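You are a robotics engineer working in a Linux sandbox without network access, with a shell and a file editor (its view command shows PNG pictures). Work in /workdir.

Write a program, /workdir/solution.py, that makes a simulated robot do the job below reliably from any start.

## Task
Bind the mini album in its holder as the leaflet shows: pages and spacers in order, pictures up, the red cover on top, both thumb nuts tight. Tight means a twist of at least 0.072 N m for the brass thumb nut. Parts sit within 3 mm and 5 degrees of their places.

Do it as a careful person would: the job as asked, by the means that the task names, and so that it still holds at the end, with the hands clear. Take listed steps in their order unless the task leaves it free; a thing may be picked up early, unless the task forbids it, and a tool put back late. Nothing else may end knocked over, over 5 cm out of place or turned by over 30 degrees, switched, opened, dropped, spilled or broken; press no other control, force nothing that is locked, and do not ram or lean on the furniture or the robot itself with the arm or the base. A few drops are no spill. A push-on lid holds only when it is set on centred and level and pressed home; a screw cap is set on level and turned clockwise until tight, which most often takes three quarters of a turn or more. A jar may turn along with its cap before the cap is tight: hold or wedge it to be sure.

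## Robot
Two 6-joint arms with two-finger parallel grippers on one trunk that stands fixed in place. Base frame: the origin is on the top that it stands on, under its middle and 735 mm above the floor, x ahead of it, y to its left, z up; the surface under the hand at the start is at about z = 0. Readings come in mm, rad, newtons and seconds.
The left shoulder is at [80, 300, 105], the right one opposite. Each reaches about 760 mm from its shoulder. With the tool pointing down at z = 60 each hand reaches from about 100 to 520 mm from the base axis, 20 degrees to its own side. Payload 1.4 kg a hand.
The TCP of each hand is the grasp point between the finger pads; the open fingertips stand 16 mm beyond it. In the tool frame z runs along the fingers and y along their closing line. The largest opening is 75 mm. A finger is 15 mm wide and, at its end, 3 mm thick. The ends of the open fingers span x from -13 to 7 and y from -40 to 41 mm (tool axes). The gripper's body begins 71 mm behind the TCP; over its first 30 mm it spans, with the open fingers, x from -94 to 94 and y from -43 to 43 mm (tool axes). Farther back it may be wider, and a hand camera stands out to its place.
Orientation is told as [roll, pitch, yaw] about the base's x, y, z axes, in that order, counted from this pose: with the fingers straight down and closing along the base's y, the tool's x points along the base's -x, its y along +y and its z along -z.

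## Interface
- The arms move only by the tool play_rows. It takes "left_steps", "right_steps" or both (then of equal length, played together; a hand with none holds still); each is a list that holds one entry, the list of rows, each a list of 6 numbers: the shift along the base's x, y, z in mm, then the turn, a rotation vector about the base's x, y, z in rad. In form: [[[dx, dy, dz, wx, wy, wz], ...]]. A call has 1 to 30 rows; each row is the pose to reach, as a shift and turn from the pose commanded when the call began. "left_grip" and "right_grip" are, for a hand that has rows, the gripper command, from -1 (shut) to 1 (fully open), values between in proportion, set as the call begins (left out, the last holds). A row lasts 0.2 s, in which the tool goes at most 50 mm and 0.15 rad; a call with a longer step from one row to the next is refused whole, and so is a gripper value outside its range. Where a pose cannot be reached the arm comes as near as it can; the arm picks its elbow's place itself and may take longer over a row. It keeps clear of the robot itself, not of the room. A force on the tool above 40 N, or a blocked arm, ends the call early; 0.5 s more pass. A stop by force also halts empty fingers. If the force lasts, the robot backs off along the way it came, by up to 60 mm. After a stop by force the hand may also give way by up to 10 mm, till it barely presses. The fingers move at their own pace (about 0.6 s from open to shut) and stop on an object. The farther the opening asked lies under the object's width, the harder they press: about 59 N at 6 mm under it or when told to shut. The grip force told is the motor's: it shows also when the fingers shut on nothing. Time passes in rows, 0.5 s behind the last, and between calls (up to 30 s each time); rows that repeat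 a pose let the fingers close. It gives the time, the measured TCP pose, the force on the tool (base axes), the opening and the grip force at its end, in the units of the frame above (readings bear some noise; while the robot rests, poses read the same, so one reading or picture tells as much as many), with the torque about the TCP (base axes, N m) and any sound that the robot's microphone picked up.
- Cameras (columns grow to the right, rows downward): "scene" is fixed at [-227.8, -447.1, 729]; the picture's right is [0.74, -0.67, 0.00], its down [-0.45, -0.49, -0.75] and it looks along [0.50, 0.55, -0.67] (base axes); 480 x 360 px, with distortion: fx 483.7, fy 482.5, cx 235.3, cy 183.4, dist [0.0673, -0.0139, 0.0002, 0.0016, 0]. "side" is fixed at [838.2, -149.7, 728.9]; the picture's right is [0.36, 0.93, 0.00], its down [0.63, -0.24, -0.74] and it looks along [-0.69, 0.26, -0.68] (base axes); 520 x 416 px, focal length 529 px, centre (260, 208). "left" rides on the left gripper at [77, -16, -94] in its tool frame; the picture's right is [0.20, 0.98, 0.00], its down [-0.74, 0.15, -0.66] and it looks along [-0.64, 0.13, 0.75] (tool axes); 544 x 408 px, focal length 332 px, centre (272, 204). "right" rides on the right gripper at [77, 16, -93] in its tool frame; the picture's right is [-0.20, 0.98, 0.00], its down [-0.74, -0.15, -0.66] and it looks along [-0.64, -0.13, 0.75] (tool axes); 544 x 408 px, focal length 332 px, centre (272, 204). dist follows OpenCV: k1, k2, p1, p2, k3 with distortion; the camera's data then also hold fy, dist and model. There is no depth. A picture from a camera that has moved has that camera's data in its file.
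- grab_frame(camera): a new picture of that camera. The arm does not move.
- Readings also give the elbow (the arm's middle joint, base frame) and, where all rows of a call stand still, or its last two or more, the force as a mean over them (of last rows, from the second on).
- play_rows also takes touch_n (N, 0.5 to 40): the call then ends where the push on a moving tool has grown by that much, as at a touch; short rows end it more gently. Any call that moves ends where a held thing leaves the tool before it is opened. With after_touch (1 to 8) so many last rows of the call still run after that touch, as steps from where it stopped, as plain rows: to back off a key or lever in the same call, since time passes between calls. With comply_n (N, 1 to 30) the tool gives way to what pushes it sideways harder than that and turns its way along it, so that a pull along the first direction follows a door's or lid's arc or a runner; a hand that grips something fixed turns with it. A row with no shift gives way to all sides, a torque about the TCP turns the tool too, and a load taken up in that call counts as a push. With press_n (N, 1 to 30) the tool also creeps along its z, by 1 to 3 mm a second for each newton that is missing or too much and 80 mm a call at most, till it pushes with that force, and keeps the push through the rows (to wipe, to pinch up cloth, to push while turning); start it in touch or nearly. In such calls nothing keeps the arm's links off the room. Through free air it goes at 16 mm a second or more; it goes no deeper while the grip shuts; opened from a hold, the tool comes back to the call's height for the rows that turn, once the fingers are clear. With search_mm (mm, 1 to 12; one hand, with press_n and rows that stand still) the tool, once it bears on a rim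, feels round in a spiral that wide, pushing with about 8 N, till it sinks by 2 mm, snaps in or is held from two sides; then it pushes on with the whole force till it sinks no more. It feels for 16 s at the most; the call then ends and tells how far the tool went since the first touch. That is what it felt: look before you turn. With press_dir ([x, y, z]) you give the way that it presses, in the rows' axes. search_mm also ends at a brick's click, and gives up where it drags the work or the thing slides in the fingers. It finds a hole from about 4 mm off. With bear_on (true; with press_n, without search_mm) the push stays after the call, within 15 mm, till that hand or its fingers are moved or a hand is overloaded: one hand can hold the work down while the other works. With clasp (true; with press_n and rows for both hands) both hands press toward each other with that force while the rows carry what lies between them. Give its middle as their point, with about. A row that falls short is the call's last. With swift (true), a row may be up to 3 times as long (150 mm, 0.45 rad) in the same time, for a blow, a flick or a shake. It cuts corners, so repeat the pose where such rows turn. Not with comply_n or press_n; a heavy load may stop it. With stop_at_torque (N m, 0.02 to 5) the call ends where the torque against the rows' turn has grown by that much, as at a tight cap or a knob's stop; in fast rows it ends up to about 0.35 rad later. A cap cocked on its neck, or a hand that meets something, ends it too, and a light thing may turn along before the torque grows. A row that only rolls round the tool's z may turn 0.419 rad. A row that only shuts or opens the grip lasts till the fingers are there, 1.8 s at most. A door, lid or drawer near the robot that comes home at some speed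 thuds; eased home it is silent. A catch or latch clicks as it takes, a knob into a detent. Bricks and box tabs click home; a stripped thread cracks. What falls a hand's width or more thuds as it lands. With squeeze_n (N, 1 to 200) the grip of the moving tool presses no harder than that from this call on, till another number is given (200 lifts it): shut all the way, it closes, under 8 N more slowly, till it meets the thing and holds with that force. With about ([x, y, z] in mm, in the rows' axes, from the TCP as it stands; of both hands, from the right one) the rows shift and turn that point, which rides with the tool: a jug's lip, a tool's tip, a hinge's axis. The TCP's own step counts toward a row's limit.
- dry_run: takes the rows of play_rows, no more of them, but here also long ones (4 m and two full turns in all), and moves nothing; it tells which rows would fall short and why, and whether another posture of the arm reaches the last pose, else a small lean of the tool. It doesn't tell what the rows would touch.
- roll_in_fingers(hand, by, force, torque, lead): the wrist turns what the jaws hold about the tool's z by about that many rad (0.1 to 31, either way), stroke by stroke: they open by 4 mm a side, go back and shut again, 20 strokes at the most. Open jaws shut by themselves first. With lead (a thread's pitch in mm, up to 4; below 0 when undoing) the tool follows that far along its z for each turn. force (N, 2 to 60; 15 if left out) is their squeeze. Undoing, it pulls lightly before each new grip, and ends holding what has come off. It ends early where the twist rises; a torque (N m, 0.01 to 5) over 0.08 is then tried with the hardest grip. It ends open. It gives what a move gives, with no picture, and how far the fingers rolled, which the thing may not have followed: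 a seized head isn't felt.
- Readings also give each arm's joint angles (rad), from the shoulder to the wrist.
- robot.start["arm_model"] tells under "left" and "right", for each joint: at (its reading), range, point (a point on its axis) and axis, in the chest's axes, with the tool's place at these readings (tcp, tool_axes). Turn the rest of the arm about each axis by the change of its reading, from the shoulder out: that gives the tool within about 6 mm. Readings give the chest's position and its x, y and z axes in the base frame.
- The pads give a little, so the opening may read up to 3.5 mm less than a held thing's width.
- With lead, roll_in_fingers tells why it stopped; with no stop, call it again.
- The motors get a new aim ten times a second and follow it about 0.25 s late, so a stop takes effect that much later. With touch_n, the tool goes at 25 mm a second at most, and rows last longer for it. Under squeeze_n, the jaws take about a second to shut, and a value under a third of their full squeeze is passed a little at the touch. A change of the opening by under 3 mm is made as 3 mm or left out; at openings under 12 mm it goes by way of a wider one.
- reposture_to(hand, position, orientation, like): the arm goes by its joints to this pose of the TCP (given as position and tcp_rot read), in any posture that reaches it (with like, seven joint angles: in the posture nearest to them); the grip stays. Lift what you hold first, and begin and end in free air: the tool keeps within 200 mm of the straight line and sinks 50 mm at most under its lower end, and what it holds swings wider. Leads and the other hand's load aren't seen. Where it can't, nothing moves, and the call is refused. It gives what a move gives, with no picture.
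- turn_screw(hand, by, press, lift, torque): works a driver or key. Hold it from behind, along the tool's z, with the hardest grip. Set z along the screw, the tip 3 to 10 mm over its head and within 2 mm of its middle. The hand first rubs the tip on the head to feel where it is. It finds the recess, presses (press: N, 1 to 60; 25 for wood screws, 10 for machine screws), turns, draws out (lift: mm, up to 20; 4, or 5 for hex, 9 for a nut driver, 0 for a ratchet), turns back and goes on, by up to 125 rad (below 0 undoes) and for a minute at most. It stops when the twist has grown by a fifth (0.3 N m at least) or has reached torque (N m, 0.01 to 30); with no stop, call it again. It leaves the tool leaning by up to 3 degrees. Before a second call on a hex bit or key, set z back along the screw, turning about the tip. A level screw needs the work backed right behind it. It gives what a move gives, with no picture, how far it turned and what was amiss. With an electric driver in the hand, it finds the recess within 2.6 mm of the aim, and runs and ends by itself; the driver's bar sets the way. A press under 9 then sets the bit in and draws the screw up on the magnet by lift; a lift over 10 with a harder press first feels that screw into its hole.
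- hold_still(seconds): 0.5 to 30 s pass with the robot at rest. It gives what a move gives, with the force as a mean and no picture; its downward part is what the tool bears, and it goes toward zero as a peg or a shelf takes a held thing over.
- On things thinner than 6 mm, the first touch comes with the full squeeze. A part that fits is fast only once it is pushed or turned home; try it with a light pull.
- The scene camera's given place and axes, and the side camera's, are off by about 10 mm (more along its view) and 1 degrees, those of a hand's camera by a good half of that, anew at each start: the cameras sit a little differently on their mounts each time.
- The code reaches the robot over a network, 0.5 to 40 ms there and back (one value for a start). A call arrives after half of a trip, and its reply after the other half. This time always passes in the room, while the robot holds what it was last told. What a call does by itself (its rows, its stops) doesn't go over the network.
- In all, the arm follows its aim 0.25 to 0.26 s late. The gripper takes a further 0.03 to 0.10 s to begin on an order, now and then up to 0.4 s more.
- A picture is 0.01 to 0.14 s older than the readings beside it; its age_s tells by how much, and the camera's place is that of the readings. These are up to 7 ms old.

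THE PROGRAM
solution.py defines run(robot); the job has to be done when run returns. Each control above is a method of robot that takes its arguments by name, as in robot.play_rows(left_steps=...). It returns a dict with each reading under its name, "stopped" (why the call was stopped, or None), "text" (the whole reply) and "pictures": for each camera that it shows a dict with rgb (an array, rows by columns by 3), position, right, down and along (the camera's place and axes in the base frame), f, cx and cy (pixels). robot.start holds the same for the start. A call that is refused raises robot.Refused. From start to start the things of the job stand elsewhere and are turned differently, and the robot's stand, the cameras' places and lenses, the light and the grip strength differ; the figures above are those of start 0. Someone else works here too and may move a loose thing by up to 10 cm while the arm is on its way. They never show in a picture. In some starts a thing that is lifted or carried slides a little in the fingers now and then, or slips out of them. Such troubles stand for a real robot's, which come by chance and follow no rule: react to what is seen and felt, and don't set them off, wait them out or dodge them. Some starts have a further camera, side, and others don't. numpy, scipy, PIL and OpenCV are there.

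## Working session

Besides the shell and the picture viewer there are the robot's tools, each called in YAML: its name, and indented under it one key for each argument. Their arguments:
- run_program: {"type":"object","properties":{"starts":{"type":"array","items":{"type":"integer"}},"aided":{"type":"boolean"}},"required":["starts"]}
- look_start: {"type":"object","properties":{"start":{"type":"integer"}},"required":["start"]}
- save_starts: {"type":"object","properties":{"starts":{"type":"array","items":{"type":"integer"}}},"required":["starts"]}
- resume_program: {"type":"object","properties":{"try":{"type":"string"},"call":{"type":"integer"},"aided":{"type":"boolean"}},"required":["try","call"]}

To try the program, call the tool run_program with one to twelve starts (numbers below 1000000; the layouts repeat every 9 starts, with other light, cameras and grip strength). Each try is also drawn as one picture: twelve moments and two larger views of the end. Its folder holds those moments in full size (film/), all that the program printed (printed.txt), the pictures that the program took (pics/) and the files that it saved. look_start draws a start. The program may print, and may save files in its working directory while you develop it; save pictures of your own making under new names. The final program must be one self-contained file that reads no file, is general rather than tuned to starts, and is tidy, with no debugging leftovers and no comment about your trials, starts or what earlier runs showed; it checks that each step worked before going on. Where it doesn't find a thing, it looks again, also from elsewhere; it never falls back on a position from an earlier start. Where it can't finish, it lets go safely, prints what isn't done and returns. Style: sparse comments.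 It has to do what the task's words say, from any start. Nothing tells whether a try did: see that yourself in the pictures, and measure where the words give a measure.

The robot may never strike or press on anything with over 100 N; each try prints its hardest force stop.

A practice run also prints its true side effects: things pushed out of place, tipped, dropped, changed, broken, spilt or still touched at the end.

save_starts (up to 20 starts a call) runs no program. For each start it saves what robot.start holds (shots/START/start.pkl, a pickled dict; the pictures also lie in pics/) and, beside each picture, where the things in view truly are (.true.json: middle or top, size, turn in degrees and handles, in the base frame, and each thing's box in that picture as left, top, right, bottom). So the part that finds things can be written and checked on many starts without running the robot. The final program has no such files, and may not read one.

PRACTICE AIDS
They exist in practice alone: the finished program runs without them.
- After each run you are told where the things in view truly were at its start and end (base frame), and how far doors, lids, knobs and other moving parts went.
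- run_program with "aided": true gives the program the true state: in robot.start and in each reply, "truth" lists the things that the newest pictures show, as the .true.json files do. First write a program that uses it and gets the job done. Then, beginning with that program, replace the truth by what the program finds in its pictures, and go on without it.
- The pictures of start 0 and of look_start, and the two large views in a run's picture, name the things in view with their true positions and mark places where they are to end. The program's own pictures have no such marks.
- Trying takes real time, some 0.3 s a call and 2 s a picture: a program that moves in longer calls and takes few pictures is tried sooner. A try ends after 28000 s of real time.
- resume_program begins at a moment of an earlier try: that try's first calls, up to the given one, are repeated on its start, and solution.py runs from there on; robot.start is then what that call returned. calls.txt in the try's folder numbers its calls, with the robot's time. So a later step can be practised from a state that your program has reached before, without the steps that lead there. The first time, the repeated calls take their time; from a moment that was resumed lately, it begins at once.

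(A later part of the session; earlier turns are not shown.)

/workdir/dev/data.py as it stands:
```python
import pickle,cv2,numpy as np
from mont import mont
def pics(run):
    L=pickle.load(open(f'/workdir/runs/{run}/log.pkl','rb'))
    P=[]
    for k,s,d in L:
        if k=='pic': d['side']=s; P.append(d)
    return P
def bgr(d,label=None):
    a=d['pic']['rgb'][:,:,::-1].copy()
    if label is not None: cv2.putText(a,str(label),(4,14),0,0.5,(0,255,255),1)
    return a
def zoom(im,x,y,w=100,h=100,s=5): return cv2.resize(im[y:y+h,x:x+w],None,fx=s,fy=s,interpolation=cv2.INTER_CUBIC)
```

```bash
cd /workdir; cat src/c_vision.py
```

```text
# ---------------------------------------------------------------- vision

# Each colour: hue and its tolerance in degrees, least and greatest saturation.
COLOURS = {"blue": (213, 16, 0.35, 1.0), "yellow": (49, 12, 0.42, 1.0), "pink": (328, 24, 0.14, 0.56),
           "green": (102, 24, 0.33, 1.0), "red": (354, 13, 0.52, 1.0), "white": (0, 999, 0.0, 0.2),
           "brown": (29, 12, 0.28, 0.78), "brass": (41, 12, 0.5, 1.0)}


def sample(image, uv):
    uv = np.clip(uv, -1e4, 1e4).astype(np.float32)
    grid = uv if uv.ndim == 3 else uv[None]
    values = cv2.remap(image, grid[..., 0], grid[..., 1], cv2.INTER_LINEAR)
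    return values if uv.ndim == 3 else values[0]


def likeness(rgb, colour):
    hue, spread, low, high = COLOURS[colour]
    hsv = cv2.cvtColor(np.atleast_3d(rgb).reshape(-1, 1, 3).astype(np.float32), cv2.COLOR_RGB2HSV)[:, 0]
    off = np.abs((hsv[:, 0] - hue + 180) % 360 - 180)
    margin = np.minimum((spread - off) / 6, np.minimum(hsv[:, 1] - low + (low == 0), high - hsv[:, 1] + (high == 1)) / 0.08)
    return np.clip(0.5 + margin, 0, 1).reshape(rgb.shape[:-1]).astype(np.float32)


class Fit:
    """A thing's pose T as found in one picture, with how well it is known and how well the edges agree."""

    def __init__(self, T, information, good, seen, curve):
        self.T, self.information, self.curve = T, information, curve
        self.good, self.seen = good, seen
        self.visible = float(seen.mean())
        self.support = float(good.sum() / max(seen.sum(), 1))

    def support_of(self, *curves):
        chosen = np.isin(self.curve, curves)
        return float(self.good[chosen].sum() / max(self.seen[chosen].sum(), 0.3 * chosen.sum(), 1))


class Shot:
    """A picture, the pose T of the camera that took it, and the pixels that are known to be blocked."""

    def __init__(self, picture, T):
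        self.image = picture["rgb"].astype(np.float32)
        self.f, self.centre = picture["f"], np.array([picture["cx"], picture["cy"]]) - 0.5
        self.T = T
        self.free = np.zeros(self.image.shape[:2], np.uint8)
        self.free[3:-3, 3:-3] = 1
        pixels = self.image[:240:4, ::4].reshape(-1, 3) + 1
        grey = pixels[(pixels.min(1) > 0.72 * pixels.max(1)) & (pixels.min(1) > 70) & (pixels.max(1) < 250)]
        self.balance = np.median(grey.mean(1, keepdims=True) / grey, axis=0) if len(grey) > 200 else np.ones(3)

    def project(self, T, points):
        X = apply(inv(self.T) @ T, points)
        return X[..., :2] / np.maximum(X[..., 2:], 1.0) * self.f + self.centre

    def ray_to(self, uv, z):
        ray = np.c_[(np.atleast_2d(uv) - self.centre) / self.f, np.ones(len(np.atleast_2d(uv)))] @ self.T[:3, :3].T
        return self.T[:3, 3] + ray * ((z - self.T[2, 3]) / np.minimum(ray[:, 2:], -1e-3))

    def without(self, T, hulls, margin=2):
        """The same picture with what lies behind these convex bodies left out."""
        shot = object.__new__(Shot)
        shot.__dict__.update(self.__dict__, free=self.free.copy())
        for hull in hulls:
            corners = cv2.convexHull(np.clip(self.project(T, hull), -3000, 3000).round().astype(np.int32))
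            cv2.fillConvexPoly(shot.free, corners, 0)
            cv2.polylines(shot.free, [corners], True, 0, 2 * margin + 1)
        return shot

    def sees(self, T, points):
        return sample(self.free.astype(np.float32), self.project(T, points)) > 0.99

    def colour_match(self, thing, T):
        seen = self.sees(T, thing.patch)
        rgb = sample(self.image, self.project(T, thing.patch))[seen] * self.balance
        return float(likeness(rgb, thing.colour).mean()) if seen.sum() > 3 else 0.0

    def trace(self, T, edges, reach):
        """For each edge sample: its normal in the picture, how far off the picture's edge lies, its contrast."""
        uv = self.project(T, edges[:, :3])
        along = self.project(T, edges[:, :3] + 0.1 * edges[:, 3:6]) - uv
        along /= np.linalg.norm(along, axis=1)[:, None] + 1e-9
        normal = along[:, ::-1] * (1, -1)
        offsets = np.arange(-reach - 2, reach + 2.01, 0.5)
        across = uv[:, None] + offsets[None, :, None] * normal[:, None]
        profile = sum(sample(self.image, across + k * along[:, None]) for k in (-1, 0, 1)) / 3
        grey = profile.mean(2)
        step = np.linalg.norm(profile[:, 5:-1] + profile[:, 4:-2] - profile[:, 2:-4] - profile[:, 1:-5], axis=2) / 3
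        valley = np.maximum((grey[:, 6:] + grey[:, :-6]) / 2 - grey[:, 3:-3] - np.abs(grey[:, 6:] - grey[:, :-6]) / 4, 0)
        response, offsets = np.where(edges[:, 6:7] > 0, valley, step), offsets[3:-3]
        left, middle, right = response[:, :-2], response[:, 1:-1], response[:, 2:]
        merit = np.sqrt(middle) * np.exp(-(offsets[1:-1] / reach) ** 2) * ((middle >= left) & (middle > right))
        rows, best = np.arange(len(uv)), merit.argmax(1)
        left, middle, right = left[rows, best], middle[rows, best], right[rows, best]
        offset = offsets[best + 1] + 0.25 * np.clip((right - left) / np.maximum(2 * middle - left - right, 1e-6), -1, 1)
        contrast = middle / (grey[rows, best + 4] + 30) * (merit[rows, best] > 0)
        seen = sample(self.free.astype(np.float32), uv) > 0.99
        return uv, normal, offset, contrast * seen, seen

    def fit(self, thing, T, doubt, reaches=(6, 4, 3, 2, 1.5, 1.5), expected=None):
        """Pulls the thing's outline onto the picture's edges. doubt: the covariance (own axes) round expected."""
        prior, expected = np.linalg.inv(doubt), T if expected is None else expected
        for reach in reaches:
            edges = thing.edges(apply(inv(T), self.T[:3, 3]))
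            uv, normal, offset, contrast, seen = self.trace(T, edges, reach)
            J = np.stack([((self.project(T @ moved(np.eye(4), d * 1e-4), edges[:, :3]) - uv) * normal).sum(1) * 1e4
                          for d in np.eye(6)], axis=1)
            away, step = diff(inv(T) @ expected, np.eye(4)), np.zeros(6)
            for scale in np.array([1.0, 0.6, 0.4, 0.3, 0.3]) * reach:
                weight = np.clip(contrast / 0.1 - 0.25, 0, 1) / (1 + ((offset - J @ step) / scale) ** 2) ** 2 / reach ** 2
                information = J.T @ (J * weight[:, None])
                step = np.linalg.solve(information + prior, J.T @ (weight * offset) + prior @ away)
            T = T @ moved(np.eye(4), step)
        good = seen & (contrast > 0.04) & (np.abs(offset - J @ step) < 0.9)
        return Fit(T, information, good, seen, edges[:, 7])

    def best_fit(self, thing, starts, doubt, expected, reaches=(4, 3, 2, 1.5, 1.5)):
        """The best of the fits from these poses; neighbouring edges may lead a single one astray."""
        fit = max((self.fit(thing, T, doubt, reaches, expected) for T in starts), key=lambda f: f.good.sum())
        ahead = np.r_[(fit.T[:3, 3] - self.T[:3, 3])[:2], 0]
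        others = [self.fit(thing, pose(way * ahead / norm(ahead)) @ fit.T, doubt, (2, 1.5, 1.5), expected) for way in (-1.4, 1.4)]
        return max([fit] + others, key=lambda f: f.good.sum())

    def search(self, thing, plane, half, yaws, count, cell=1.5):
        """The likeliest poses of a thing that lies in the xy plane of a frame, up to half from its origin."""
        edges = thing.edges(np.array([0, 0, 1e4]))
        edges = edges[edges[:, 2] > -2]
        size = int(np.linalg.norm(edges[:, :2], axis=1).max() / cell) + 4
        n = int(half / cell) + size
        fine = (np.arange(4 * n + 2) - 2 * n - 0.5) * cell / 2
        uv = self.project(plane, np.stack([*np.meshgrid(fine, fine), np.zeros((len(fine),) * 2)], axis=2))
        free = cv2.erode(sample(self.free, uv), np.ones((3, 3), np.uint8))
        view = sample(self.image, uv)
        log = cv2.GaussianBlur(np.log(view + 30), (0, 0), 0.8)
        gx, gy = cv2.Sobel(log, cv2.CV_32F, 1, 0), cv2.Sobel(log, cv2.CV_32F, 0, 1)
        power = np.sqrt((gx * gx + gy * gy).sum(2))
        gain = free / (power * power + 0.25)
        layers = np.dstack([(gx * gx - gy * gy).sum(2) * gain, 2 * (gx * gy).sum(2) * gain,
                            likeness(view * self.balance, thing.colour) * free]).astype(np.float32)
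        layers = cv2.GaussianBlur(cv2.resize(layers, (2 * n + 1,) * 2, interpolation=cv2.INTER_AREA), (0, 0), 0.8)
        scores = []
        for yaw in yaws:
            R, template = turn((0, 0, yaw)), np.zeros((2 * size + 1, 2 * size + 1, 3), np.float32)
            cells = np.round(edges[:, :3] @ R.T / cell).astype(int) + size
            angle = 2 * (np.arctan2(edges[:, 4], edges[:, 3]) + yaw)
            np.add.at(template, (cells[:, 1], cells[:, 0]), -np.c_[np.cos(angle), np.sin(angle), 0 * angle] / len(edges))
            cells = np.round(thing.patch @ R.T / cell).astype(int) + size
            np.add.at(template, (cells[:, 1], cells[:, 0], 2), (0.1 if thing.colour == "white" else 0.4) / len(cells))
            scores.append(cv2.matchTemplate(layers, template, cv2.TM_CCORR))
        scores, found = np.array(scores), []
        for _ in range(count):
            k, row, col = np.unravel_index(scores.argmax(), scores.shape)
            found.append((float(scores[k, row, col]),
                          plane @ flat((col - n + size) * cell, (row - n + size) * cell, 0, yaws[k])))
            alike = np.abs(wrap(np.asarray(yaws) - yaws[k])) < 0.2
            scores[alike, max(row - 2, 0):row + 3, max(col - 2, 0):col + 3] = -1
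        return found
```

```bash
cd /workdir; cat src/d_arm.py
```

```text
# ---------------------------------------------------------------- arms

class Calibration:
    """Kalman filter for how far each hand truly is from its readings, and for the holder's place."""
    LOCAL = np.array([0.5] * 3 + [0.004] * 3)
    ARM = np.r_[[0.04] * 6, [0.02] * 3, [6] * 3, [0.02] * 3, [2] * 3, [0.015] * 3, LOCAL]

    def __init__(self):
        self.P = spread(*self.ARM, *self.ARM, 40, 40, 0.2)
        self.x = np.zeros(len(self.P))
        self.first_seen = None

    @property
    def holder(self):
        return self.first_seen @ flat(*self.x[-3:-1], 0, self.x[-1])

    def basis(self, index, T, J):
        """The effect on the hand of joint zeros, sag, the arm's footing, the hand's seat and a local rest."""
        B, n = np.zeros((6, len(self.x))), len(self.ARM)
        B[:, index * n:(index + 1) * n] = np.c_[J, J[:, 1:4] * J[2, 1:4] / 300, lever(T[:3, 3] - (250, 80, 0)),
                                                both(T[:3, :3]), np.eye(6)]
        return B

    def forget(self, index, travel):
        local = np.arange(-6, 0) + (index + 1) * len(self.ARM)
        keep = math.exp(-travel / 0.6) * (1 - 0.1 * min(1.0, travel / 0.004))
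        self.x[local] *= keep
        self.P[local] *= keep
        self.P[:, local] *= keep
        self.P[local, local] += (1 - keep ** 2) * self.LOCAL ** 2

    def loosen(self, index):
        """Allows for a hand that has been pushed off its readings."""
        local = np.arange(-6, 0) + (index + 1) * len(self.ARM)
        self.P[local] = self.P[:, local] = 0
        self.P[local, local] = np.square([1.8] * 3 + [0.005] * 3)
        self.x[local[3:]] = 0

    def learn(self, H, doubt, offset, information):
        gain = self.P @ H.T @ np.linalg.inv(doubt)
        self.x += gain @ offset
        self.P -= gain @ (doubt - np.linalg.inv(np.linalg.inv(doubt) + information)) @ gain.T


def camera_pose(picture):
    axes = np.c_[picture["right"], picture["down"], picture["along"]]
    return pose(picture["position"], Rotation.from_matrix(axes).as_matrix())


class Arm:
    """One arm with its camera. told is the pose that is read, aim the one commanded, hand the true one."""
    DEAD_BAND = np.array([0.007, 0.018, 0.014, 0.009, 0.010, 0.010])
    ALL, WRIST, SHOULDER = [0, 1, 2, 3, 4, 5], [3, 4, 5], [1]

    def __init__(self, robot, side, calibration):
        self.robot, self.side, self.calibration = robot, side, calibration
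        self.index, self.sign = (0, 1) if side == "left" else (1, -1)
        self.chain, self.told = Chain(robot.start, side), None
        self.read(robot.start)
        self.aim, self.band = self.told, np.array([-self.DEAD_BAND, self.DEAD_BAND])
        self.told_mount = self.mount = inv(self.told) @ camera_pose(robot.start["pictures"][side])

    def read(self, reply):
        self.q = np.array(reply[self.side + "_joint angles"])[self.chain.used]
        by_joints, self.J, _ = self.chain.forward(self.q)
        self.gap, self.force = reply[self.side + "_finger_gap"], np.array(reply[self.side + "_ft_force"])
        roll, pitch, yaw = reply[self.side + "_tcp_rot"]
        told = tool(reply[self.side + "_position"], yaw, pitch, roll)
        self.set_told(moved(told, diff(by_joints, told) / 2))

    def set_told(self, told):
        if self.told is not None:
            self.calibration.forget(self.index, norm(diff(told, self.told) * ([1 / 300] * 3 + [1] * 3)))
        self.told = told

    @property
    def hand(self):
        return moved(self.told, self.calibration.basis(self.index, self.told, self.J) @ self.calibration.x)

    @property
    def lag(self):
        return np.linalg.solve(self.J, diff(self.aim, self.told))

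    def solve(self, goal):
        """The reading at which the hand is at a true pose, its joint angles and the room that they have left."""
        told, q = goal, self.chain.seed(goal)
        for _ in range(3):
            q, room = self.chain.inverse(told, q)
            if room <= -1:
                break
            told = moved(goal, -self.calibration.basis(self.index, told, self.chain.forward(q)[1]) @ self.calibration.x)
        return told, q, room

    def is_free(self, *goals):
        """Whether the arm reaches these poses in turn without meeting the robot."""
        rows = [diff(self.solve(goal)[0], self.aim).tolist() for goal in goals]
        return "fall short" not in self.robot.dry_run(**{self.side + "_steps": [rows]})["text"]

    def play(self, path, grip=None, **options):
        """Runs through the commanded poses; tells whether it got to the end."""
        if grip is not None:
            options[self.side + "_grip"] = float(np.clip(grip / 37.5 - 1, -1, 1))
        for first in range(0, len(path), 30):
            part = path[first:first + 30]
            options[self.side + "_steps"] = [[diff(T, self.aim).tolist() for T in part]]
            self.reply = self.robot.play_rows(**options)
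            self.read(self.reply)
            if self.reply["stopped"] or "out of reach" in self.reply["text"]:
                print("   short:", self.side, self.reply["stopped"], [l for l in self.reply["text"].splitlines() if "reach" in l])  # DEV
                self.aim = self.told
                return False
            part[-1] = self.robot.true_aim(self.side, self.aim, part[-1])  # DEV
            self.aim = part[-1]
        return True

    def follow(self, joints, **options):
        """Runs through these joint angles, leading each joint by its dead band."""
        q, lag, path = self.chain.inverse(self.told, self.q)[0], self.lag, []
        for target in joints:
            lag = np.clip(lag + 5 * (target - q), *self.band)
            path.append(self.chain.forward(target + lag)[0])
            q, drive = target, target - q
        done = self.play(self.spaced(path), **options)
        if done and norm(self.force) < 6:
            for end, way in enumerate((-1, 1)):
                sliding = (way * drive > 0.002) & (lag == self.band[end])
                seen = way * np.clip(way * self.lag, 0.5 * self.DEAD_BAND, 1.8 * self.DEAD_BAND)
                self.band[end] += 0.25 * sliding * (seen - self.band[end])
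        return done

    def spaced(self, aims, step=45.0):
        path = [self.aim]
        for aim in aims:
            start, d = path[-1], diff(aim, path[-1])
            n = max(1, math.ceil(norm(d[:3]) / step), math.ceil(norm(d[3:]) / 0.14))
            path += [moved(start, d * (i + 1) / n) for i in range(n)]
        return path[1:] + path[-1:]

    def go(self, goal, step=12.0, **options):
        """Moves the hand in a straight line to a true pose."""
        d, q, joints = diff(self.solve(goal)[0], self.told), self.q, []
        n = max(2, math.ceil(max(norm(d[:3]), 200 * norm(d[3:])) / step))
        for i in range(n):
            q = self.chain.inverse(moved(self.told, d * (i + 1) / n), q)[0]
            joints.append(q)
        return self.follow(joints, **options)

    def travel(self, goal, **options):
        """Swings the hand through the air to a true pose, no lower than its way's ends."""
        (told, end, _), joints = self.solve(goal), []
        n = 3 + math.ceil(max(norm(told[:3, 3] - self.told[:3, 3]) / 24, np.abs(end - self.q).max() / 0.09))
        for i in range(1, n + 1):
            part = (i / n + 0.5 - 0.5 * math.cos(math.pi * i / n)) / 2
            q = self.q + part * (end - self.q)
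            T = self.chain.forward(q)[0]
            sag = self.told[2, 3] + part * (told[2, 3] - self.told[2, 3]) - T[2, 3]
            joints.append(self.chain.inverse(raised(T, sag), q)[0] if sag > 0 else q)
        return self.follow(joints, **options)

    def error(self, goal, point):
        return np.r_[apply(goal, point) - apply(self.hand, point), diff(goal, self.hand)[3:]]

    def jacobian(self, point):
        return lever(self.hand[:3, :3] @ point) @ self.J

    def nudge(self, error, point, joints, weights):
        """Works off an error at a point of the hand with these joints alone; friction holds the others."""
        dq, lag = np.zeros(6), self.lag
        dq[joints] = np.linalg.lstsq(self.jacobian(point)[:, joints] * np.c_[weights], error * weights, rcond=None)[0]
        way = np.sign(dq) * (np.abs(dq) > 0.001)
        band = np.abs(np.where(way > 0, self.band[1], self.band[0]))
        pushed = way * np.clip(way * lag, 0.8 * band, band + 0.004) + dq
        lag = np.where(way != 0, pushed, 0.3 * lag + 0.7 * self.band.mean(0))
        return self.play(self.spaced([moved(self.told, self.J @ np.clip(lag, -0.07, 0.07))], 4.0))

    def excess(self, goal, point, limits):
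        """The errors sideways, in height, in tilt and in yaw, as shares of their limits."""
        error = self.error(goal, point)
        return np.array([norm(error[:2]), abs(error[2]), norm(error[3:5]), abs(error[5])]) / limits

    def settle(self, goal, point, limits, tries=5):
        for _ in range(tries):
            error, excess = self.error(goal, point), self.excess(goal, point, limits)
            if excess.max() < 1:
                return
            if excess[2] > 1 or norm(error[:3]) > 6:
                self.nudge(error, point, self.ALL, [1, 1, 1, 150, 150, 150])
            elif excess[1] > 0.8:
                self.nudge(error, point, self.WRIST + self.SHOULDER, [1, 1, 1, 0, 0, 40])
            else:
                self.nudge(error, point, self.WRIST, [1, 1, 0, 0, 0, 40])

    def grip(self, opening, squeeze=None):
        options = {} if squeeze is None else {"squeeze_n": squeeze}
        return self.play([self.aim] * 7, grip=opening, **options)

    def look(self):
        picture = self.robot.grab_frame(camera=self.side)["pictures"][self.side]
        self.set_told(camera_pose(picture) @ inv(self.told_mount))
        self.picture = picture
        return Shot(picture, self.hand @ self.mount).without(self.hand, Fingers(self.gap).hulls())

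    def find_mount(self, pictures):
        """Finds where the camera really sits from the open fingers, which stay sharp in the mean of many pictures."""
        shot = Shot(dict(pictures[0], rgb=np.mean([p["rgb"] for p in pictures], axis=0)), self.told_mount)
        fingers = Fingers(self.gap)
        edges = fingers.edges()
        log = cv2.GaussianBlur(np.log(shot.image.mean(2) + 10), (0, 0), 2)
        slope = np.dstack([cv2.Sobel(log, cv2.CV_32F, 1, 0), cv2.Sobel(log, cv2.CV_32F, 0, 1)])
        outward = shot.trace(np.eye(4), edges, 2)[1] * np.where(np.isin(edges[:, 7], (0, 3)), -1, 1)[:, None]
        shifts = np.stack(np.meshgrid(*[np.arange(-16, 16.1, 2)] * 3), axis=-1).reshape(-1, 3)
        score = np.tanh((sample(slope, shot.project(np.eye(4), edges[:, :3] + shifts[:, None])) * outward).sum(2)).mean(1)
        fit = shot.fit(fingers, pose(shifts[score.argmax()]), spread(20, 20, 20, 0.012, 0.012, 0.012), expected=np.eye(4))
        self.mount = inv(fit.T) @ self.told_mount
        return fit.support

    def doubt(self, T, own):
        """How the filter's state shows in a thing's apparent pose, and that pose's covariance."""
        basis = self.calibration.basis(self.index, self.told, self.J)
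        H = -both(T[:3, :3].T) @ lever(T[:3, 3] - self.hand[:3, 3]) @ basis
        if own is None:
            H[[0, 1, 5], [-3, -2, -1]] = 1
            own = spread(0.05, 0.05, 0.05, 0.001, 0.001, 0.001)
        return H, H @ self.calibration.P @ H.T + own

    def learn(self, shot, fit, expected, own):
        """Takes a fit into the calibration; gives the thing's pose as it stands after that."""
        H, doubt = self.doubt(expected, own)
        seen = inv(shot.T) @ fit.T
        self.calibration.learn(H, doubt, diff(inv(expected) @ fit.T, np.eye(4)), fit.information)
        shot.T = self.hand @ self.mount
        return shot.T @ seen
```

```bash
cd /workdir; cat src/e_job.py; cat dev/build.py
```

```text
# ---------------------------------------------------------------- the job

SPACER, NUT = Sheet("spacer", "brown", 8.0), Nut()
ORDER = [Sheet("blue page", "blue"), SPACER, Sheet("yellow page", "yellow"), SPACER, Sheet("pink page", "pink"), SPACER,
         Sheet("green page", "green"), SPACER, Sheet("title page", "white"), Sheet("red cover", "red")]
TIPS = np.array([0, 0, TIP_Z])
CLEAR_Z = 70.0
SQUEEZE = 30.0
LYING = spread(6, 6, 0.3, 0.004, 0.004, 0.1)
IN_GRIP = spread(0.8, 0.3, 0.6, 0.012, 0.012, 0.012)
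AIM_LIMITS = (0.38, 1.2, 0.04, 0.005)
ASIDE = [np.array([r * math.cos(2.4 * i), r * math.sin(2.4 * i), 0]) for i, r in enumerate([0, 0] + [0.6] * 3 + [1.0] * 5)]


class Trouble(Exception):
    """A step did not work."""


class Part:
    """A loose thing, where it was last seen; in a hand, held is its pose in the hand's frame."""

    def __init__(self, thing, T, merit):
        self.thing, self.T, self.merit = thing, T, merit
        self.held = self.grasped = None

    @property
    def middle(self):
        """The point of the underside that lies between the holes, in the hand's frame."""
        return apply(self.held, self.thing.holes.mean(0) - (0, 0, self.thing.height))


def grip_pose(thing, along, pitch, yaw, depth):
    """The hand in a part's frame, its lowest fingertip corner this far under the part's top."""
    return flat(0, 0, 0, yaw) @ tool((-along, 0, 5.7 * abs(math.sin(pitch)) - depth), 0, pitch) @ pose(-TIPS)


def with_tips_at(hand, z):
    return raised(hand, z - apply(hand, TIPS)[2])


class Job:
    def __init__(self, robot):
        self.robot, self.calibration, self.holder = robot, Calibration(), Holder()
        self.arms = [Arm(robot, side, self.calibration) for side in ("left", "right")]
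        self.parts, self.todo, self.cover_shift = [], ORDER + [NUT, NUT], np.eye(4)

    @property
    def back_cover(self):
        return self.calibration.holder @ self.cover_shift

    # Looking

    def find_holder(self, arm, shot):
        centre = flat(*shot.ray_to(shot.centre - (0, 70), HOLDER_Z)[0])
        found = [shot.fit(self.holder, T, spread(15, 15, 15, 0.07, 0.07, 0.1), (9, 6, 4, 3, 2, 1.5, 1.5))
                 for lift in (0, -14, 14) for _, T in shot.search(self.holder, raised(centre, lift), 130, self.holder.yaws, 3, 2.5)]
        fit = max(found, key=lambda f: f.support * min(f.visible, 0.6))
        print("   holder", arm.side, round(fit.support, 2), round(fit.visible, 2), fit.T[:3, 3])  # DEV
        if fit.support < 0.8 or fit.visible < 0.5:
            return False
        if self.calibration.first_seen is None:
            self.calibration.first_seen = flat(*fit.T[:2, 3], HOLDER_Z, yaw_of(fit.T))
        arm.learn(shot, fit, self.calibration.holder, None)
        return True

    def sight_holder(self, arm, shot, pushed=False):
        """Corrects the calibration by what shows of the holder."""
        if pushed:
            self.calibration.loosen(arm.index)
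        expected = self.calibration.holder
        doubt = arm.doubt(expected, None)[1]
        view = shot.without(expected, [box(61, 30, 0, self.holder.stack)]) if self.holder.stack else shot
        starts = [expected]
        if doubt[0, 0] + doubt[1, 1] > 3:
            starts += [T for _, T in view.search(self.holder, expected, 14, np.radians([-3, -1.5, 0, 1.5, 3]), 2)]
        fit = view.best_fit(self.holder, starts, doubt, expected)
        if fit.support < 0.8 and not pushed:
            return self.sight_holder(arm, shot, True)
        self.robot.note("holder", arm=arm.side, shot=view, fit=fit, thing=self.holder.stack, off=diff(inv(expected) @ fit.T, np.eye(4)))  # DEV
        if fit.support < 0.65 or fit.good.sum() < 12:
            print("   holder not seen", round(fit.support, 2), fit.good.sum())  # DEV
            return False
        arm.learn(view, fit, expected, None)
        shot.T = view.T
        return True

    def sight_posts(self, shot, bare_from):
        """Finds where the back cover lies within its play in the holder."""
        posts, holder = Posts(bare_from), self.calibration.holder
        fit = shot.fit(posts, self.back_cover, spread(0.3, 0.3, 0.02, 0.001, 0.001, 0.003), (3, 2, 1.5, 1.5))
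        self.robot.note("posts", shot=shot, fit=fit, thing=bare_from)  # DEV
        print("   posts", round(fit.support, 2), round(fit.visible, 2), diff(inv(holder) @ fit.T, np.eye(4))[[0, 1, 5]] * [1, 1, 1e3])  # DEV
        if fit.support > 0.7 and fit.visible > 0.4:
            self.cover_shift = flat(*np.clip((inv(holder) @ fit.T)[:2, 3], -0.6, 0.6), 0, yaw_of(inv(holder) @ fit.T))

    def merit(self, shot, thing, fit):
        marks = fit.support_of(1) if thing is NUT else fit.support_of(4, 5)
        return (0.7 * fit.support + 0.3 * marks) * min(1.0, 0.4 + fit.visible) * min(1.0, 0.3 + shot.colour_match(thing, fit.T))

    def spot(self, arm, shot, thing, around, half, yaws, count, cell=1.5):
        """Where a thing may lie round a pose, as merit, fit and the pose that the fit began at; the best first."""
        found = []
        for _, T in shot.search(thing, around, half, yaws, count, cell):
            fit = shot.best_fit(thing, [T], arm.doubt(T, LYING)[1], T, (6, 4, 3, 2, 1.5))
            found.append((self.merit(shot, thing, fit), fit, T))
        return sorted(found, key=lambda entry: -entry[0])

    def missing(self):
        return [thing for thing in dict.fromkeys(self.todo)
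                if sum(p.thing is thing and p.merit > 0.8 for p in self.parts) < self.todo.count(thing)]

    def gather(self, arm, shot, things):
        """Notes the things of these kinds that a picture shows."""
        x, y, _ = shot.ray_to(shot.centre - (0, 70), 0)[0]
        for thing in things:
            for z in ((NUT_HEIGHT,) if thing is NUT else (REST_Z,)):
                for merit, fit, start in self.spot(arm, shot, thing, flat(x, y, z), 140, thing.yaws, 5, 1.2 if thing is NUT else 2.0):
                    self.robot.note("spot", arm=arm.side, thing=thing.name, merit=merit, T=fit.T, support=fit.support, visible=fit.visible)  # DEV
                    if merit < 0.5 or norm(fit.T[:2, 3] - self.calibration.holder[:2, 3]) < 50:
                        continue
                    T = arm.learn(shot, fit, start, LYING) if merit > 0.8 and thing.is_page else fit.T
                    near = [p for p in self.parts if p.thing is thing and norm(apply(p.T, (0, thing.hole_y, 0)) - apply(T, (0, thing.hole_y, 0))) < 15]
                    if all(p.merit < merit for p in near):
                        self.parts = [p for p in self.parts if p not in near] + [Part(thing, T, merit)]

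    def park(self, arm):
        arm.travel(tool((300, 330 * arm.sign, 120)))

    def get_bearings(self, arm):
        """Finds the camera's place on the hand, then the holder."""
        pictures = []
        for x, y, pitch in ((330, 300, 0), (260, 290, 0.1), (300, 200, -0.1), (220, 160, 0.1)):
            arm.travel(tool((x, y * arm.sign, 125), 0, pitch), grip=75)
            arm.look()
            pictures.append(arm.picture)
        support = arm.find_mount(pictures)
        print("   mount", arm.side, round(support, 2), arm.mount[:3, 3])  # DEV
        for x, y in ((220, 70), (270, 40), (200, 0), (270, 140), (200, -80), (300, -60)):
            if self.calibration.first_seen is not None:
                x, y, _ = apply(self.calibration.holder, (-45, 20 * arm.sign, 0))
            arm.travel(tool((x, y, 115), 0, -0.1))
            if self.find_holder(arm, arm.look()):
                break
        else:
            raise Trouble("the holder was not found")
        for x, y, z, yaw in ((-55, 35, 100, 0.25), (-35, 0, 78, 0), (-60, 5, 80, -0.3)):
            arm.travel(self.calibration.holder @ tool((x, y * arm.sign, z), yaw * arm.sign, -0.1))
            self.sight_holder(arm, arm.look())

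    def survey(self, arm):
        near = [tool((200, y, 125), 0, 0.25) for y in ((200, 300, 400) if arm.sign > 0 else (-30, -130, -230))]
        far = [tool((310, y, 125), 0, -0.2) for y in ((20, 130, 250) if arm.sign > 0 else (-20, -120))]
        for view in far + near[::-1]:
            if self.missing() and arm.solve(view)[2] > 0.03:
                arm.travel(view)
                self.gather(arm, arm.look(), self.missing())

    # Picking up

    def seat(self, thing, height):
        """A sheet's pose on the posts, its underside this far over the back cover."""
        return self.back_cover @ flat(0, HOLE_Y - thing.hole_y, height + THICK)

    def plan(self, part):
        """The arm and the grip that suit both where a sheet lies and the holder."""
        thing, options = part.thing, []
        alongs = {24: 0, 10: 0.6, -8: 1.0, -24: 1.6} if thing.is_page else {8: 0, -4: 0.6}
        for arm in self.arms:
            for yaw in (0, math.pi):
                for along, cost in alongs.items():
                    for pitch in (-0.35, -0.2, -0.1, 0, 0.15, 0.3, 0.45):
                        options.append((cost + 2 * abs(pitch + 0.05), arm, yaw, grip_pose(thing, along, pitch, yaw, THICK + 1.5)))
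        ranked = []
        for cost, arm, yaw, grip in options:
            hand = part.T @ grip
            over = self.seat(thing, POST_HEIGHT + 10) @ (np.eye(4) if thing.is_page else flat(0, 0, 0, yaw)) @ grip
            if norm(hand[:2, 3] - arm.chain.point[0, :2]) > 520:
                continue
            room = 1.0
            for goal in (over, with_tips_at(hand, CLEAR_Z), hand):
                room = min(room, arm.solve(goal)[2]) if room > 0.04 else room
            if room > 0.04:
                ranked.append((cost + 12 * max(0, 0.18 - room), arm, yaw, grip))
        for _, arm, yaw, grip in sorted(ranked, key=lambda entry: entry[0]):
            hand = part.T @ grip
            inward = pose(np.r_[arm.chain.point[0, :2] - hand[:2, 3], 0] * 8 / norm(arm.chain.point[0, :2] - hand[:2, 3]))
            if arm.is_free(with_tips_at(hand, CLEAR_Z), inward @ with_tips_at(hand, CLEAR_Z), inward @ raised(hand, -4)):
                if yaw and not thing.is_page:
                    part.T, grip = part.T @ flat(0, 0, 0, yaw), flat(0, 0, 0, yaw) @ grip
                return arm, grip
        raise Trouble(f"the {thing.name} is out of reach")

    def relocate(self, arm, part, half):
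        """Finds a part again near where it was; tells whether it is there."""
        shot, thing = arm.look(), part.thing
        around = flat(*part.T[:2, 3], NUT_HEIGHT if thing is NUT else REST_Z, yaw_of(part.T))
        merit, fit, start = self.spot(arm, shot, thing, around, half, thing.yaws[:1] if thing is NUT else np.radians(np.arange(-half, half + 1, 2) * 0.7), 3)[0]
        self.robot.note("part", arm=arm.side, shot=shot, fit=fit, thing=thing, merit=merit)  # DEV
        if merit < 0.5:
            return False
        part.T = arm.learn(shot, fit, start, LYING)
        return True

    def pick(self, arm, part, grip):
        thing = part.thing
        opening = min(75, thing.width + 20)
        arm.travel(with_tips_at(part.T @ grip, CLEAR_Z), grip=opening)
        if not self.relocate(arm, part, 15):
            raise Trouble(f"the {thing.name} is not where it was")
        arm.go(raised(part.T @ grip, 16))
        if not self.relocate(arm, part, 5):
            raise Trouble(f"the {thing.name} is not where it was")
        limits = (1.2, 0.8, 0.02, 0.02)
        arm.settle(raised(part.T @ grip, 16), TIPS, (2.5, 3, 0.03, 0.03))
        arm.go(part.T @ grip, step=4)
        for _ in range(3):
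            arm.settle(part.T @ grip, TIPS, limits)
            if not self.relocate(arm, part, 3):
                raise Trouble(f"the {thing.name} is not where it was")
            if arm.excess(part.T @ grip, TIPS, limits).max() < 1.3:
                break
        print("   grasp error", arm.error(part.T @ grip, TIPS) * [1, 1, 1, 1e3, 1e3, 1e3])  # DEV
        arm.grip(0, SQUEEZE)
        print("   gap", arm.gap, arm.reply[arm.side + "_gripper_force"])  # DEV
        part.held = part.grasped = moved(inv(grip), diff(inv(arm.hand) @ part.T, inv(grip)) * (1, 0, 1, 1, 1, 0))
        arm.go(raised(arm.hand, 12), step=4)
        arm.go(with_tips_at(arm.hand, CLEAR_Z))
        self.sight_held(arm, part, arm.look())

    def sight_held(self, arm, part, shot):
        """Finds how a part sits in the fingers."""
        thing, expected = part.thing, arm.hand @ part.grasped
        fit = shot.best_fit(thing, [arm.hand @ part.held], IN_GRIP, expected)
        self.robot.note("held", arm=arm.side, shot=shot, fit=fit, thing=thing, off=diff(inv(expected) @ fit.T, np.eye(4)))  # DEV
        if fit.support < 0.5 or abs(arm.gap - thing.width) > 5:
            raise Trouble(f"the {thing.name} is not in the fingers")
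        part.held = inv(arm.hand) @ fit.T

    # Threading

    def sight_both(self, arm, part, pushed=False):
        """Looks at the held part and the holder; gives the picture."""
        shot = arm.look()
        self.sight_held(arm, part, shot)
        self.sight_holder(arm, shot.without(arm.hand @ part.held, [part.thing.hull], 3), pushed)
        shot.T = arm.hand @ arm.mount
        return shot

    def hand_for(self, part, height, shift=(0, 0, 0)):
        return pose(shift) @ self.seat(part.thing, height) @ inv(part.held)

    def heights(self, arm, part):
        """How far the lower rims of a held part's holes are over the back cover."""
        return apply(inv(self.back_cover) @ arm.hand @ part.held, part.thing.holes)[:, 2] - THICK

    def poised(self, arm, part, step, height, aside):
        """The hand at a height from which a dip of the shoulder alone centres the holes at a step of the posts."""
        twist = arm.jacobian(part.middle)[:, 1]
        twist, level = twist / twist[2], self.hand_for(part, step)
        centre = apply(level, part.middle)
        return pose(centre + twist[:3] * (height - step) + aside, turn(twist[3:] * (height - SHANK_HEIGHT))) @ pose(-centre) @ level

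    def dip(self, arm, part, height):
        for _ in range(3):
            drop = self.heights(arm, part).mean() - height
            if drop > 1.2:
                arm.nudge(np.array([0, 0, -min(drop, 7), 0, 0, 0]), part.middle, arm.SHOULDER, [0, 0, 1, 0, 0, 0])

    def thread(self, arm, part):
        """Works a sheet over the posts' tips and then over the step where their shanks begin."""
        arm.travel(self.hand_for(part, POST_HEIGHT + 12, (-12, -42, 0)))
        shot = self.sight_both(arm, part)
        self.sight_posts(shot.without(arm.hand @ part.held, [part.thing.hull]), self.holder.stack + 3)
        arm.go(self.poised(arm, part, POST_HEIGHT, POST_HEIGHT + 8, 0), step=8)
        arm.settle(self.poised(arm, part, POST_HEIGHT, POST_HEIGHT + 5, 0), part.middle, (1, 1.5, 0.03, 0.01), 3)
        misses, dipped, touched, looks = {POST_HEIGHT: 0, SHANK_HEIGHT: 0}, False, False, 0
        for _ in range(80):
            shot = self.sight_both(arm, part, touched)
            heights, looks = self.heights(arm, part), looks + 1
            print("   at", (apply(inv(self.back_cover) @ arm.hand @ part.held, part.thing.holes - (0, 0, THICK)) - [[-40, 21, 0], [40, 21, 0]]).ravel(), arm.force, "dipped" * int(dipped))  # DEV
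            if heights.max() < SHANK_HEIGHT - 1:
                print("  through", *misses.values())  # DEV
                return
            step = POST_HEIGHT if heights.max() > POST_HEIGHT - 1.2 else SHANK_HEIGHT
            caught = dipped and heights.min() < step + 0.6
            misses[step] += caught
            if misses[step] >= len(ASIDE):
                break
            if heights.max() < 33:
                self.sight_posts(shot, heights.max() + THICK + 1)
            height = np.clip(heights.mean(), step + 2.2 + np.ptp(heights) / 2, step + (6 if step == POST_HEIGHT else 4.5))
            goal = self.poised(arm, part, step, height, ASIDE[misses[step]])
            dipped = not caught and arm.excess(goal, part.middle, AIM_LIMITS).max() < 1 + 0.15 * looks
            if caught:
                arm.nudge(np.array([0, 0, step + 3 - heights.mean(), 0, 0, 0]), part.middle, arm.SHOULDER, [0, 0, 1, 0, 0, 0])
            if dipped:
                self.dip(arm, part, step - (5.5 if step == POST_HEIGHT else 3))
                touched, looks = True, 0
            else:
                arm.settle(goal, part.middle, AIM_LIMITS, 7)
        raise Trouble(f"the {part.thing.name} does not go onto the posts")

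    def lay(self, arm, part):
        """Lowers a threaded sheet until the fingertips are just over the stack, and lets it go."""
        thing = part.thing
        height = min(self.holder.stack + (3.5 if thing.is_page else 6), SHANK_HEIGHT - 2)
        if self.heights(arm, part).mean() > height + 2:
            arm.go(self.hand_for(part, height, (0, -0.3, 0)), step=3)
            self.sight_both(arm, part, True)
            print("   low", (apply(inv(self.back_cover) @ arm.hand @ part.held, thing.holes - (0, 0, THICK)) - [[-40, 21, 0], [40, 21, 0]]).ravel(), arm.force)  # DEV
        arm.grip(thing.width + 10)
        arm.go(with_tips_at(arm.hand, CLEAR_Z), step=8)
        self.holder.stack += THICK
        shot = arm.look()
        self.sight_holder(arm, shot, True)
        self.sight_posts(shot, self.holder.stack + 2)
        expected = self.seat(thing, self.holder.stack - THICK)
        fit = shot.best_fit(thing, [expected], spread(0.7, 0.7, 1, 0.02, 0.02, 0.01), expected)
        self.robot.note("seated", arm=arm.side, shot=shot, fit=fit, thing=thing)  # DEV
        print("   seated", round(fit.support, 2), diff(inv(expected) @ fit.T, np.eye(4)) * [1, 1, 1, 1e3, 1e3, 1e3])  # DEV

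    def bind(self):
        for arm in self.arms:
            self.get_bearings(arm)
            self.survey(arm)
            self.park(arm)
        for p in self.parts: print("  ", p.thing.name, p.T[:3, 3], round(math.degrees(yaw_of(p.T))), round(p.merit, 2))  # DEV
        busy = None
        while self.todo[0] is not NUT:
            thing = self.todo[0]
            part = max((p for p in self.parts if p.thing is thing), key=lambda p: p.merit)
            arm, grip = self.plan(part)
            print(thing.name, arm.side, apply(grip, TIPS), round(math.asin(grip[0, 2]), 2))  # DEV
            if busy not in (None, arm):
                self.park(busy)
            busy = arm
            self.pick(arm, part, grip)
            self.thread(arm, part)
            self.lay(arm, part)
            self.parts.remove(part)
            self.todo.pop(0)
        self.park(busy)


def run(robot):
    np.set_printoptions(precision=1, suppress=True, linewidth=170)  # DEV
    Job(robot).bind()
import sys,glob
# build.py final | dev | path/to/experiment.py  [replay_run calls]
mode=sys.argv[1]
t=''.join(open(f).read() for f in sorted(glob.glob('/workdir/src/*.py')))
if mode=='final': t=''.join(l for l in t.splitlines(True) if not l.rstrip().endswith('# DEV'))
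else:
    if mode!='dev': t+='\n\n'+open(mode).read()
    t+='\nQUIET=700\nREPLAY=%r\n'%((sys.argv[2],int(sys.argv[3])) if len(sys.argv)>2 else None,)
    t+=open('/workdir/dev/rec.py').read()
open('/workdir/solution.py','w').write(t)
compile(t,'solution.py','exec');print(len(t.splitlines()),'lines')
```

```bash
cd /workdir; cat dev/rec.py dev/lib.py dev/s.py dev/joints.py; ls runs/016_start0 | head -20; tail -30 runs/016_start0/out.txt; tail -5 runs/016_start0/calls.txt
```

```text
import pickle, traceback, time
def _pack(v):
    if isinstance(v,Shot): return dict(T=v.T.copy(),free=np.packbits(v.free))
    if isinstance(v,Fit): return dict(v.__dict__)
    if isinstance(v,(Sheet,Nut)): return v.name
    return v
class Recorder:
    def __init__(s,robot):
        s.robot=robot; s.start=robot.start; s.Refused=robot.Refused; s.log=[('start',{},robot.start)]; s.n=0; s.old=[]; s.replayed=False
        if REPLAY:
            old=pickle.load(open('/workdir/runs/%s/log.pkl'%REPLAY[0],'rb')); s.start=old[0][2]; s.log=[old[0]]
            s.old=[e for e in old[1:] if e[0]!='note'][:REPLAY[1]]
    def __getattr__(s,name):
        def call(**kw):
            s.n+=1
            if s.old:
                e=s.old.pop(0); assert e[0]==name,(s.n,e[0],name); s.log.append(e); s.replayed=True; return e[2]
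            s.replayed=False
            try: r=getattr(s.robot,name)(**kw)
            except s.Refused as e:
                s.log.append((name,kw,('refused',str(e)))); raise
            s.log.append((name,kw,r)); return r
        return call
    def true_aim(s,side,before,aim):
        return moved(before,np.array(s.log[-1][1][side+'_steps'][0][-1])) if s.replayed else aim
    def note(s,tag,**kw): s.log.append(('note',tag,dict({k:_pack(v) for k,v in kw.items()},n=s.n)))
_run=run
def run(robot):
    global REC,print
    REC=Recorder(robot); lines=[]; import builtins
    def print(*a): lines.append('%4d '%REC.n+' '.join(map(str,a)))
    t=time.process_time()
    try: _run(REC)
    except Exception: print(traceback.format_exc())
    finally:
        pickle.dump(REC.log,open('log.pkl','wb')); open('out.txt','w').write('\n'.join(lines)+'\n')
        builtins.print('\n'.join(l for l in lines if not l.startswith('     ',4) and not l.startswith('    ',4))[-QUIET:],'\ncpu',round(time.process_time()-t))
import sys,glob,pickle
sys.path.insert(0,'/workdir/dev')
from data import *
for _f in sorted(glob.glob('/workdir/src/*.py')): exec(compile(open(_f).read(),_f,'exec'))
np.set_printoptions(precision=2,suppress=True,linewidth=170)
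def camT(p): return pose(p['position'],Rotation.from_matrix(np.c_[p['right'],p['down'],p['along']]).as_matrix())
def draw(shot,items,s=1):
    im=shot.image[:,:,::-1].copy();im[shot.free==0]=im[shot.free==0]*0.9+(12,0,12)
    im=cv2.resize(im.clip(0,255).astype(np.uint8),None,fx=s,fy=s,interpolation=cv2.INTER_CUBIC)
    for thing,T in items:
        f=T if isinstance(T,Fit) else None;T=f.T if f else T
        e=thing.edges(apply(inv(T),shot.T[:3,3]));uv=(shot.project(T,e[:,:3])+.5)*s-.5
        for i,u in enumerate(uv):
            c=(0,255,0) if f is None or len(f.good)!=len(uv) or f.good[i] else (0,0,255) if f.seen[i] else (255,128,0)
            x,y=np.round(u).astype(int)
            if 0<=x<im.shape[1] and 0<=y<im.shape[0]: im[y:y+1+(s>1),x:x+1+(s>1)]=c
    return im
THINGS={t.name:t for t in ORDER+[NUT]}
def load(run):
    if len(run)<4: run=sorted(glob.glob(f'/workdir/runs/{run}*'))[0].split('/')[-1]
    L=pickle.load(open(f'/workdir/runs/{run}/log.pkl','rb'));notes=[];pic=None
    for e in L:
        if e[0]=='grab_frame': pic=e[2]['pictures'][e[1]['camera']];truth=e[2].get('truth')
        if e[0]=='note':
            d=dict(e[2],tag=e[1],pic=pic,truth=truth)
            if 'shot' in d:
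                s=Shot(pic,d['shot']['T']);s.free=np.unpackbits(d['shot']['free']).reshape(s.free.shape);d['shot']=s
            if 'fit' in d: f=object.__new__(Fit);f.__dict__.update(d['fit']);d['fit']=f
            if e[1]=='holder': h=Holder();h.stack=d['thing'];d['thing']=h
            elif e[1]=='posts': d['thing']=Posts(d['thing'])
            elif d.get('thing') in THINGS: d['thing']=THINGS[d['thing']]
            notes.append(d)
    return L,notes
def show(notes,ns,s=1,crop=None):
    out=[]
    for n in ns:
        N=[d for d in notes if d['n']==n and 'fit' in d]
        if not N: continue
        sh=N[0]['shot'];items=[]
        for d in N:
            f=d['fit'];f2=object.__new__(Fit);f2.__dict__.update(f.__dict__,T=sh.T@inv(d['shot'].T)@f.T);items.append((d['thing'],f2))
        im=draw(sh,items,s)
        if crop: im=im[crop[1]*s:crop[3]*s,crop[0]*s:crop[2]*s].copy()
        cv2.putText(im,'%d %s'%(n,' '.join('%s %.2f'%(d['tag'],d['fit'].support) for d in N)),(4,14),0,0.5,(0,255,255),1);out.append(im)
    return out
from lib import *
# s.py run scale cols [x0,y0,x1,y1] n n n ...
L,N=load(sys.argv[1]);s=int(sys.argv[2]);a=sys.argv[4:];crop=None
if ',' in a[0]: crop=[int(v) for v in a.pop(0).split(',')]
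mont(show(N,[int(v) for v in a],s,crop),'/workdir/tmp/a.png',int(sys.argv[3]),False)
from lib import *
def track(run,side):
    L,N=load(run);st=L[0][2];ch=Chain(st,side);rd=lambda r:tool(r[side+'_position'],*r[side+'_tcp_rot'][::-1])
    aim=rd(st);n=0;out=[];q=np.array(st[side+'_joint angles'])[ch.used]
    for e in L[1:]:
        if e[0]=='note': continue
        n+=1
        if e[0]=='play_rows' and side+'_steps' in e[1] and isinstance(e[2],dict):
            r=e[2];rows=e[1][side+'_steps'][0];aim=moved(aim,np.array(rows[-1]));qr=np.array(r[side+'_joint angles'])[ch.used]
            if r['stopped'] or 'out of reach' in r['text']: aim=rd(r)
            q1=ch.inverse(rd(r),qr)[0];qa=ch.inverse(aim,qr)[0];out.append((n,len(rows),q,q1,qa,qr,rd(r),np.array(r[side+'_ft_force'])));q=q1
    return out
if __name__=='__main__':
    np.set_printoptions(precision=0,formatter={'float':lambda v:'%5.0f'%v})
    for n,k,q0,q1,qa,qr,T,f in track(sys.argv[1],sys.argv[2]):
        if int(sys.argv[3])<=n<=int(sys.argv[4]): print(n,k,'push',(qa-q0)*1e3,'moved',(q1-q0)*1e3,'lag',(qa-q1)*1e3,'%.1f %.1f %.1f'%tuple(T[:3,3]))
calls.txt
film
film.png
log.pkl
out.txt
pics
printed.txt
solution.py
 434    at [ 0.5 -0.  34.2  0.5 -0.1 34.5] [-0.5  1.3 -1. ] 
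 437    at [ 1.   0.4 28.3  1.   0.4 27.1] [-0.2  1.8 -0.5] dipped
 437   through 0 0
 440    posts 0.89 1.0 [-0.4  0.2  0.5]
 440    seated 0.9 [-0.9  0.1 -0.2 -1.5 -0.7  6.1]
 444 title page left [-24.    0.   -3.6] -0.15
 451    grasp error [ 0.3  1.2  0.9 -3.8 -6.1  1.5]
 452    gap 57.2 28.0
 457    posts 0.97 0.5 [-0.3  0.2  0.3]
 460    at [ 0.2 -0.4 44.1  0.2 -0.8 46.1] [-0.7 -0.4  0.6] 
 463    at [-0.9  0.7 34.1 -0.9  0.2 34.1] [-2.5  1.1  1.4] dipped
 467    at [-0.2 -0.9 33.6 -0.2 -0.7 33.9] [-0.3  0.9  0.1] 
 474    at [ 0.1 -0.  33.7  0.1 -0.2 34.1] [ 0.7 -0.7 -1.5] 
 476    at [-0.6  0.7 29.  -0.6  0.5 28.2] [-1.3  1.5 -0.4] dipped
 476   through 0 0
 479    posts 0.85 1.0 [-0.4  0.3 -0. ]
 479    seated 0.93 [-0.7  0.5  0.1  0.3  7.7 -1.2]
 480 red cover right [-24.    0.   -3.9] 0.1
 487    grasp error [-0.9 -0.5  0.8  1.9 -4.5 -7.7]
 488    gap 57.2 28.5
 493    posts 0.96 0.5 [-0.3  0.2  0.4]
 497    at [ 0.8  0.5 45.1  0.8  0.6 46.7] [ 0.4 -1.3  0.2] 
 499    at [ 0.2  0.8 45.3  0.2  0.5 46.7] [ 0.3 -0.5 -0.7] 
 503    at [ 0.3 -0.2 35.3  0.3 -0.6 35.9] [-0.9 -1.7  0. ] dipped
 506    at [ 0.6  0.6 35.   0.6  0.7 35.9] [ 0.5 -1.5  0. ] 
 508    at [ 0.6  0.7 35.1  0.6  0.6 35.8] [ 1.3 -0.8 -0.9] 
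 512    at [ 0.1  0.2 29.1  0.1  0.2 29.5] [-1.1 -5.6  0.7] dipped
 512   through 0 0
 515    posts 0.77 1.0 [-0.3  0.2 -0. ]
 515    seated 0.73 [-1.  -0.4 -0.  -0.5 -5.   0.5]
512 579.0 s grab_frame
513 581.3 s play_rows
514 582.8 s play_rows
515 582.8 s grab_frame
516 588.0 s play_rows
```

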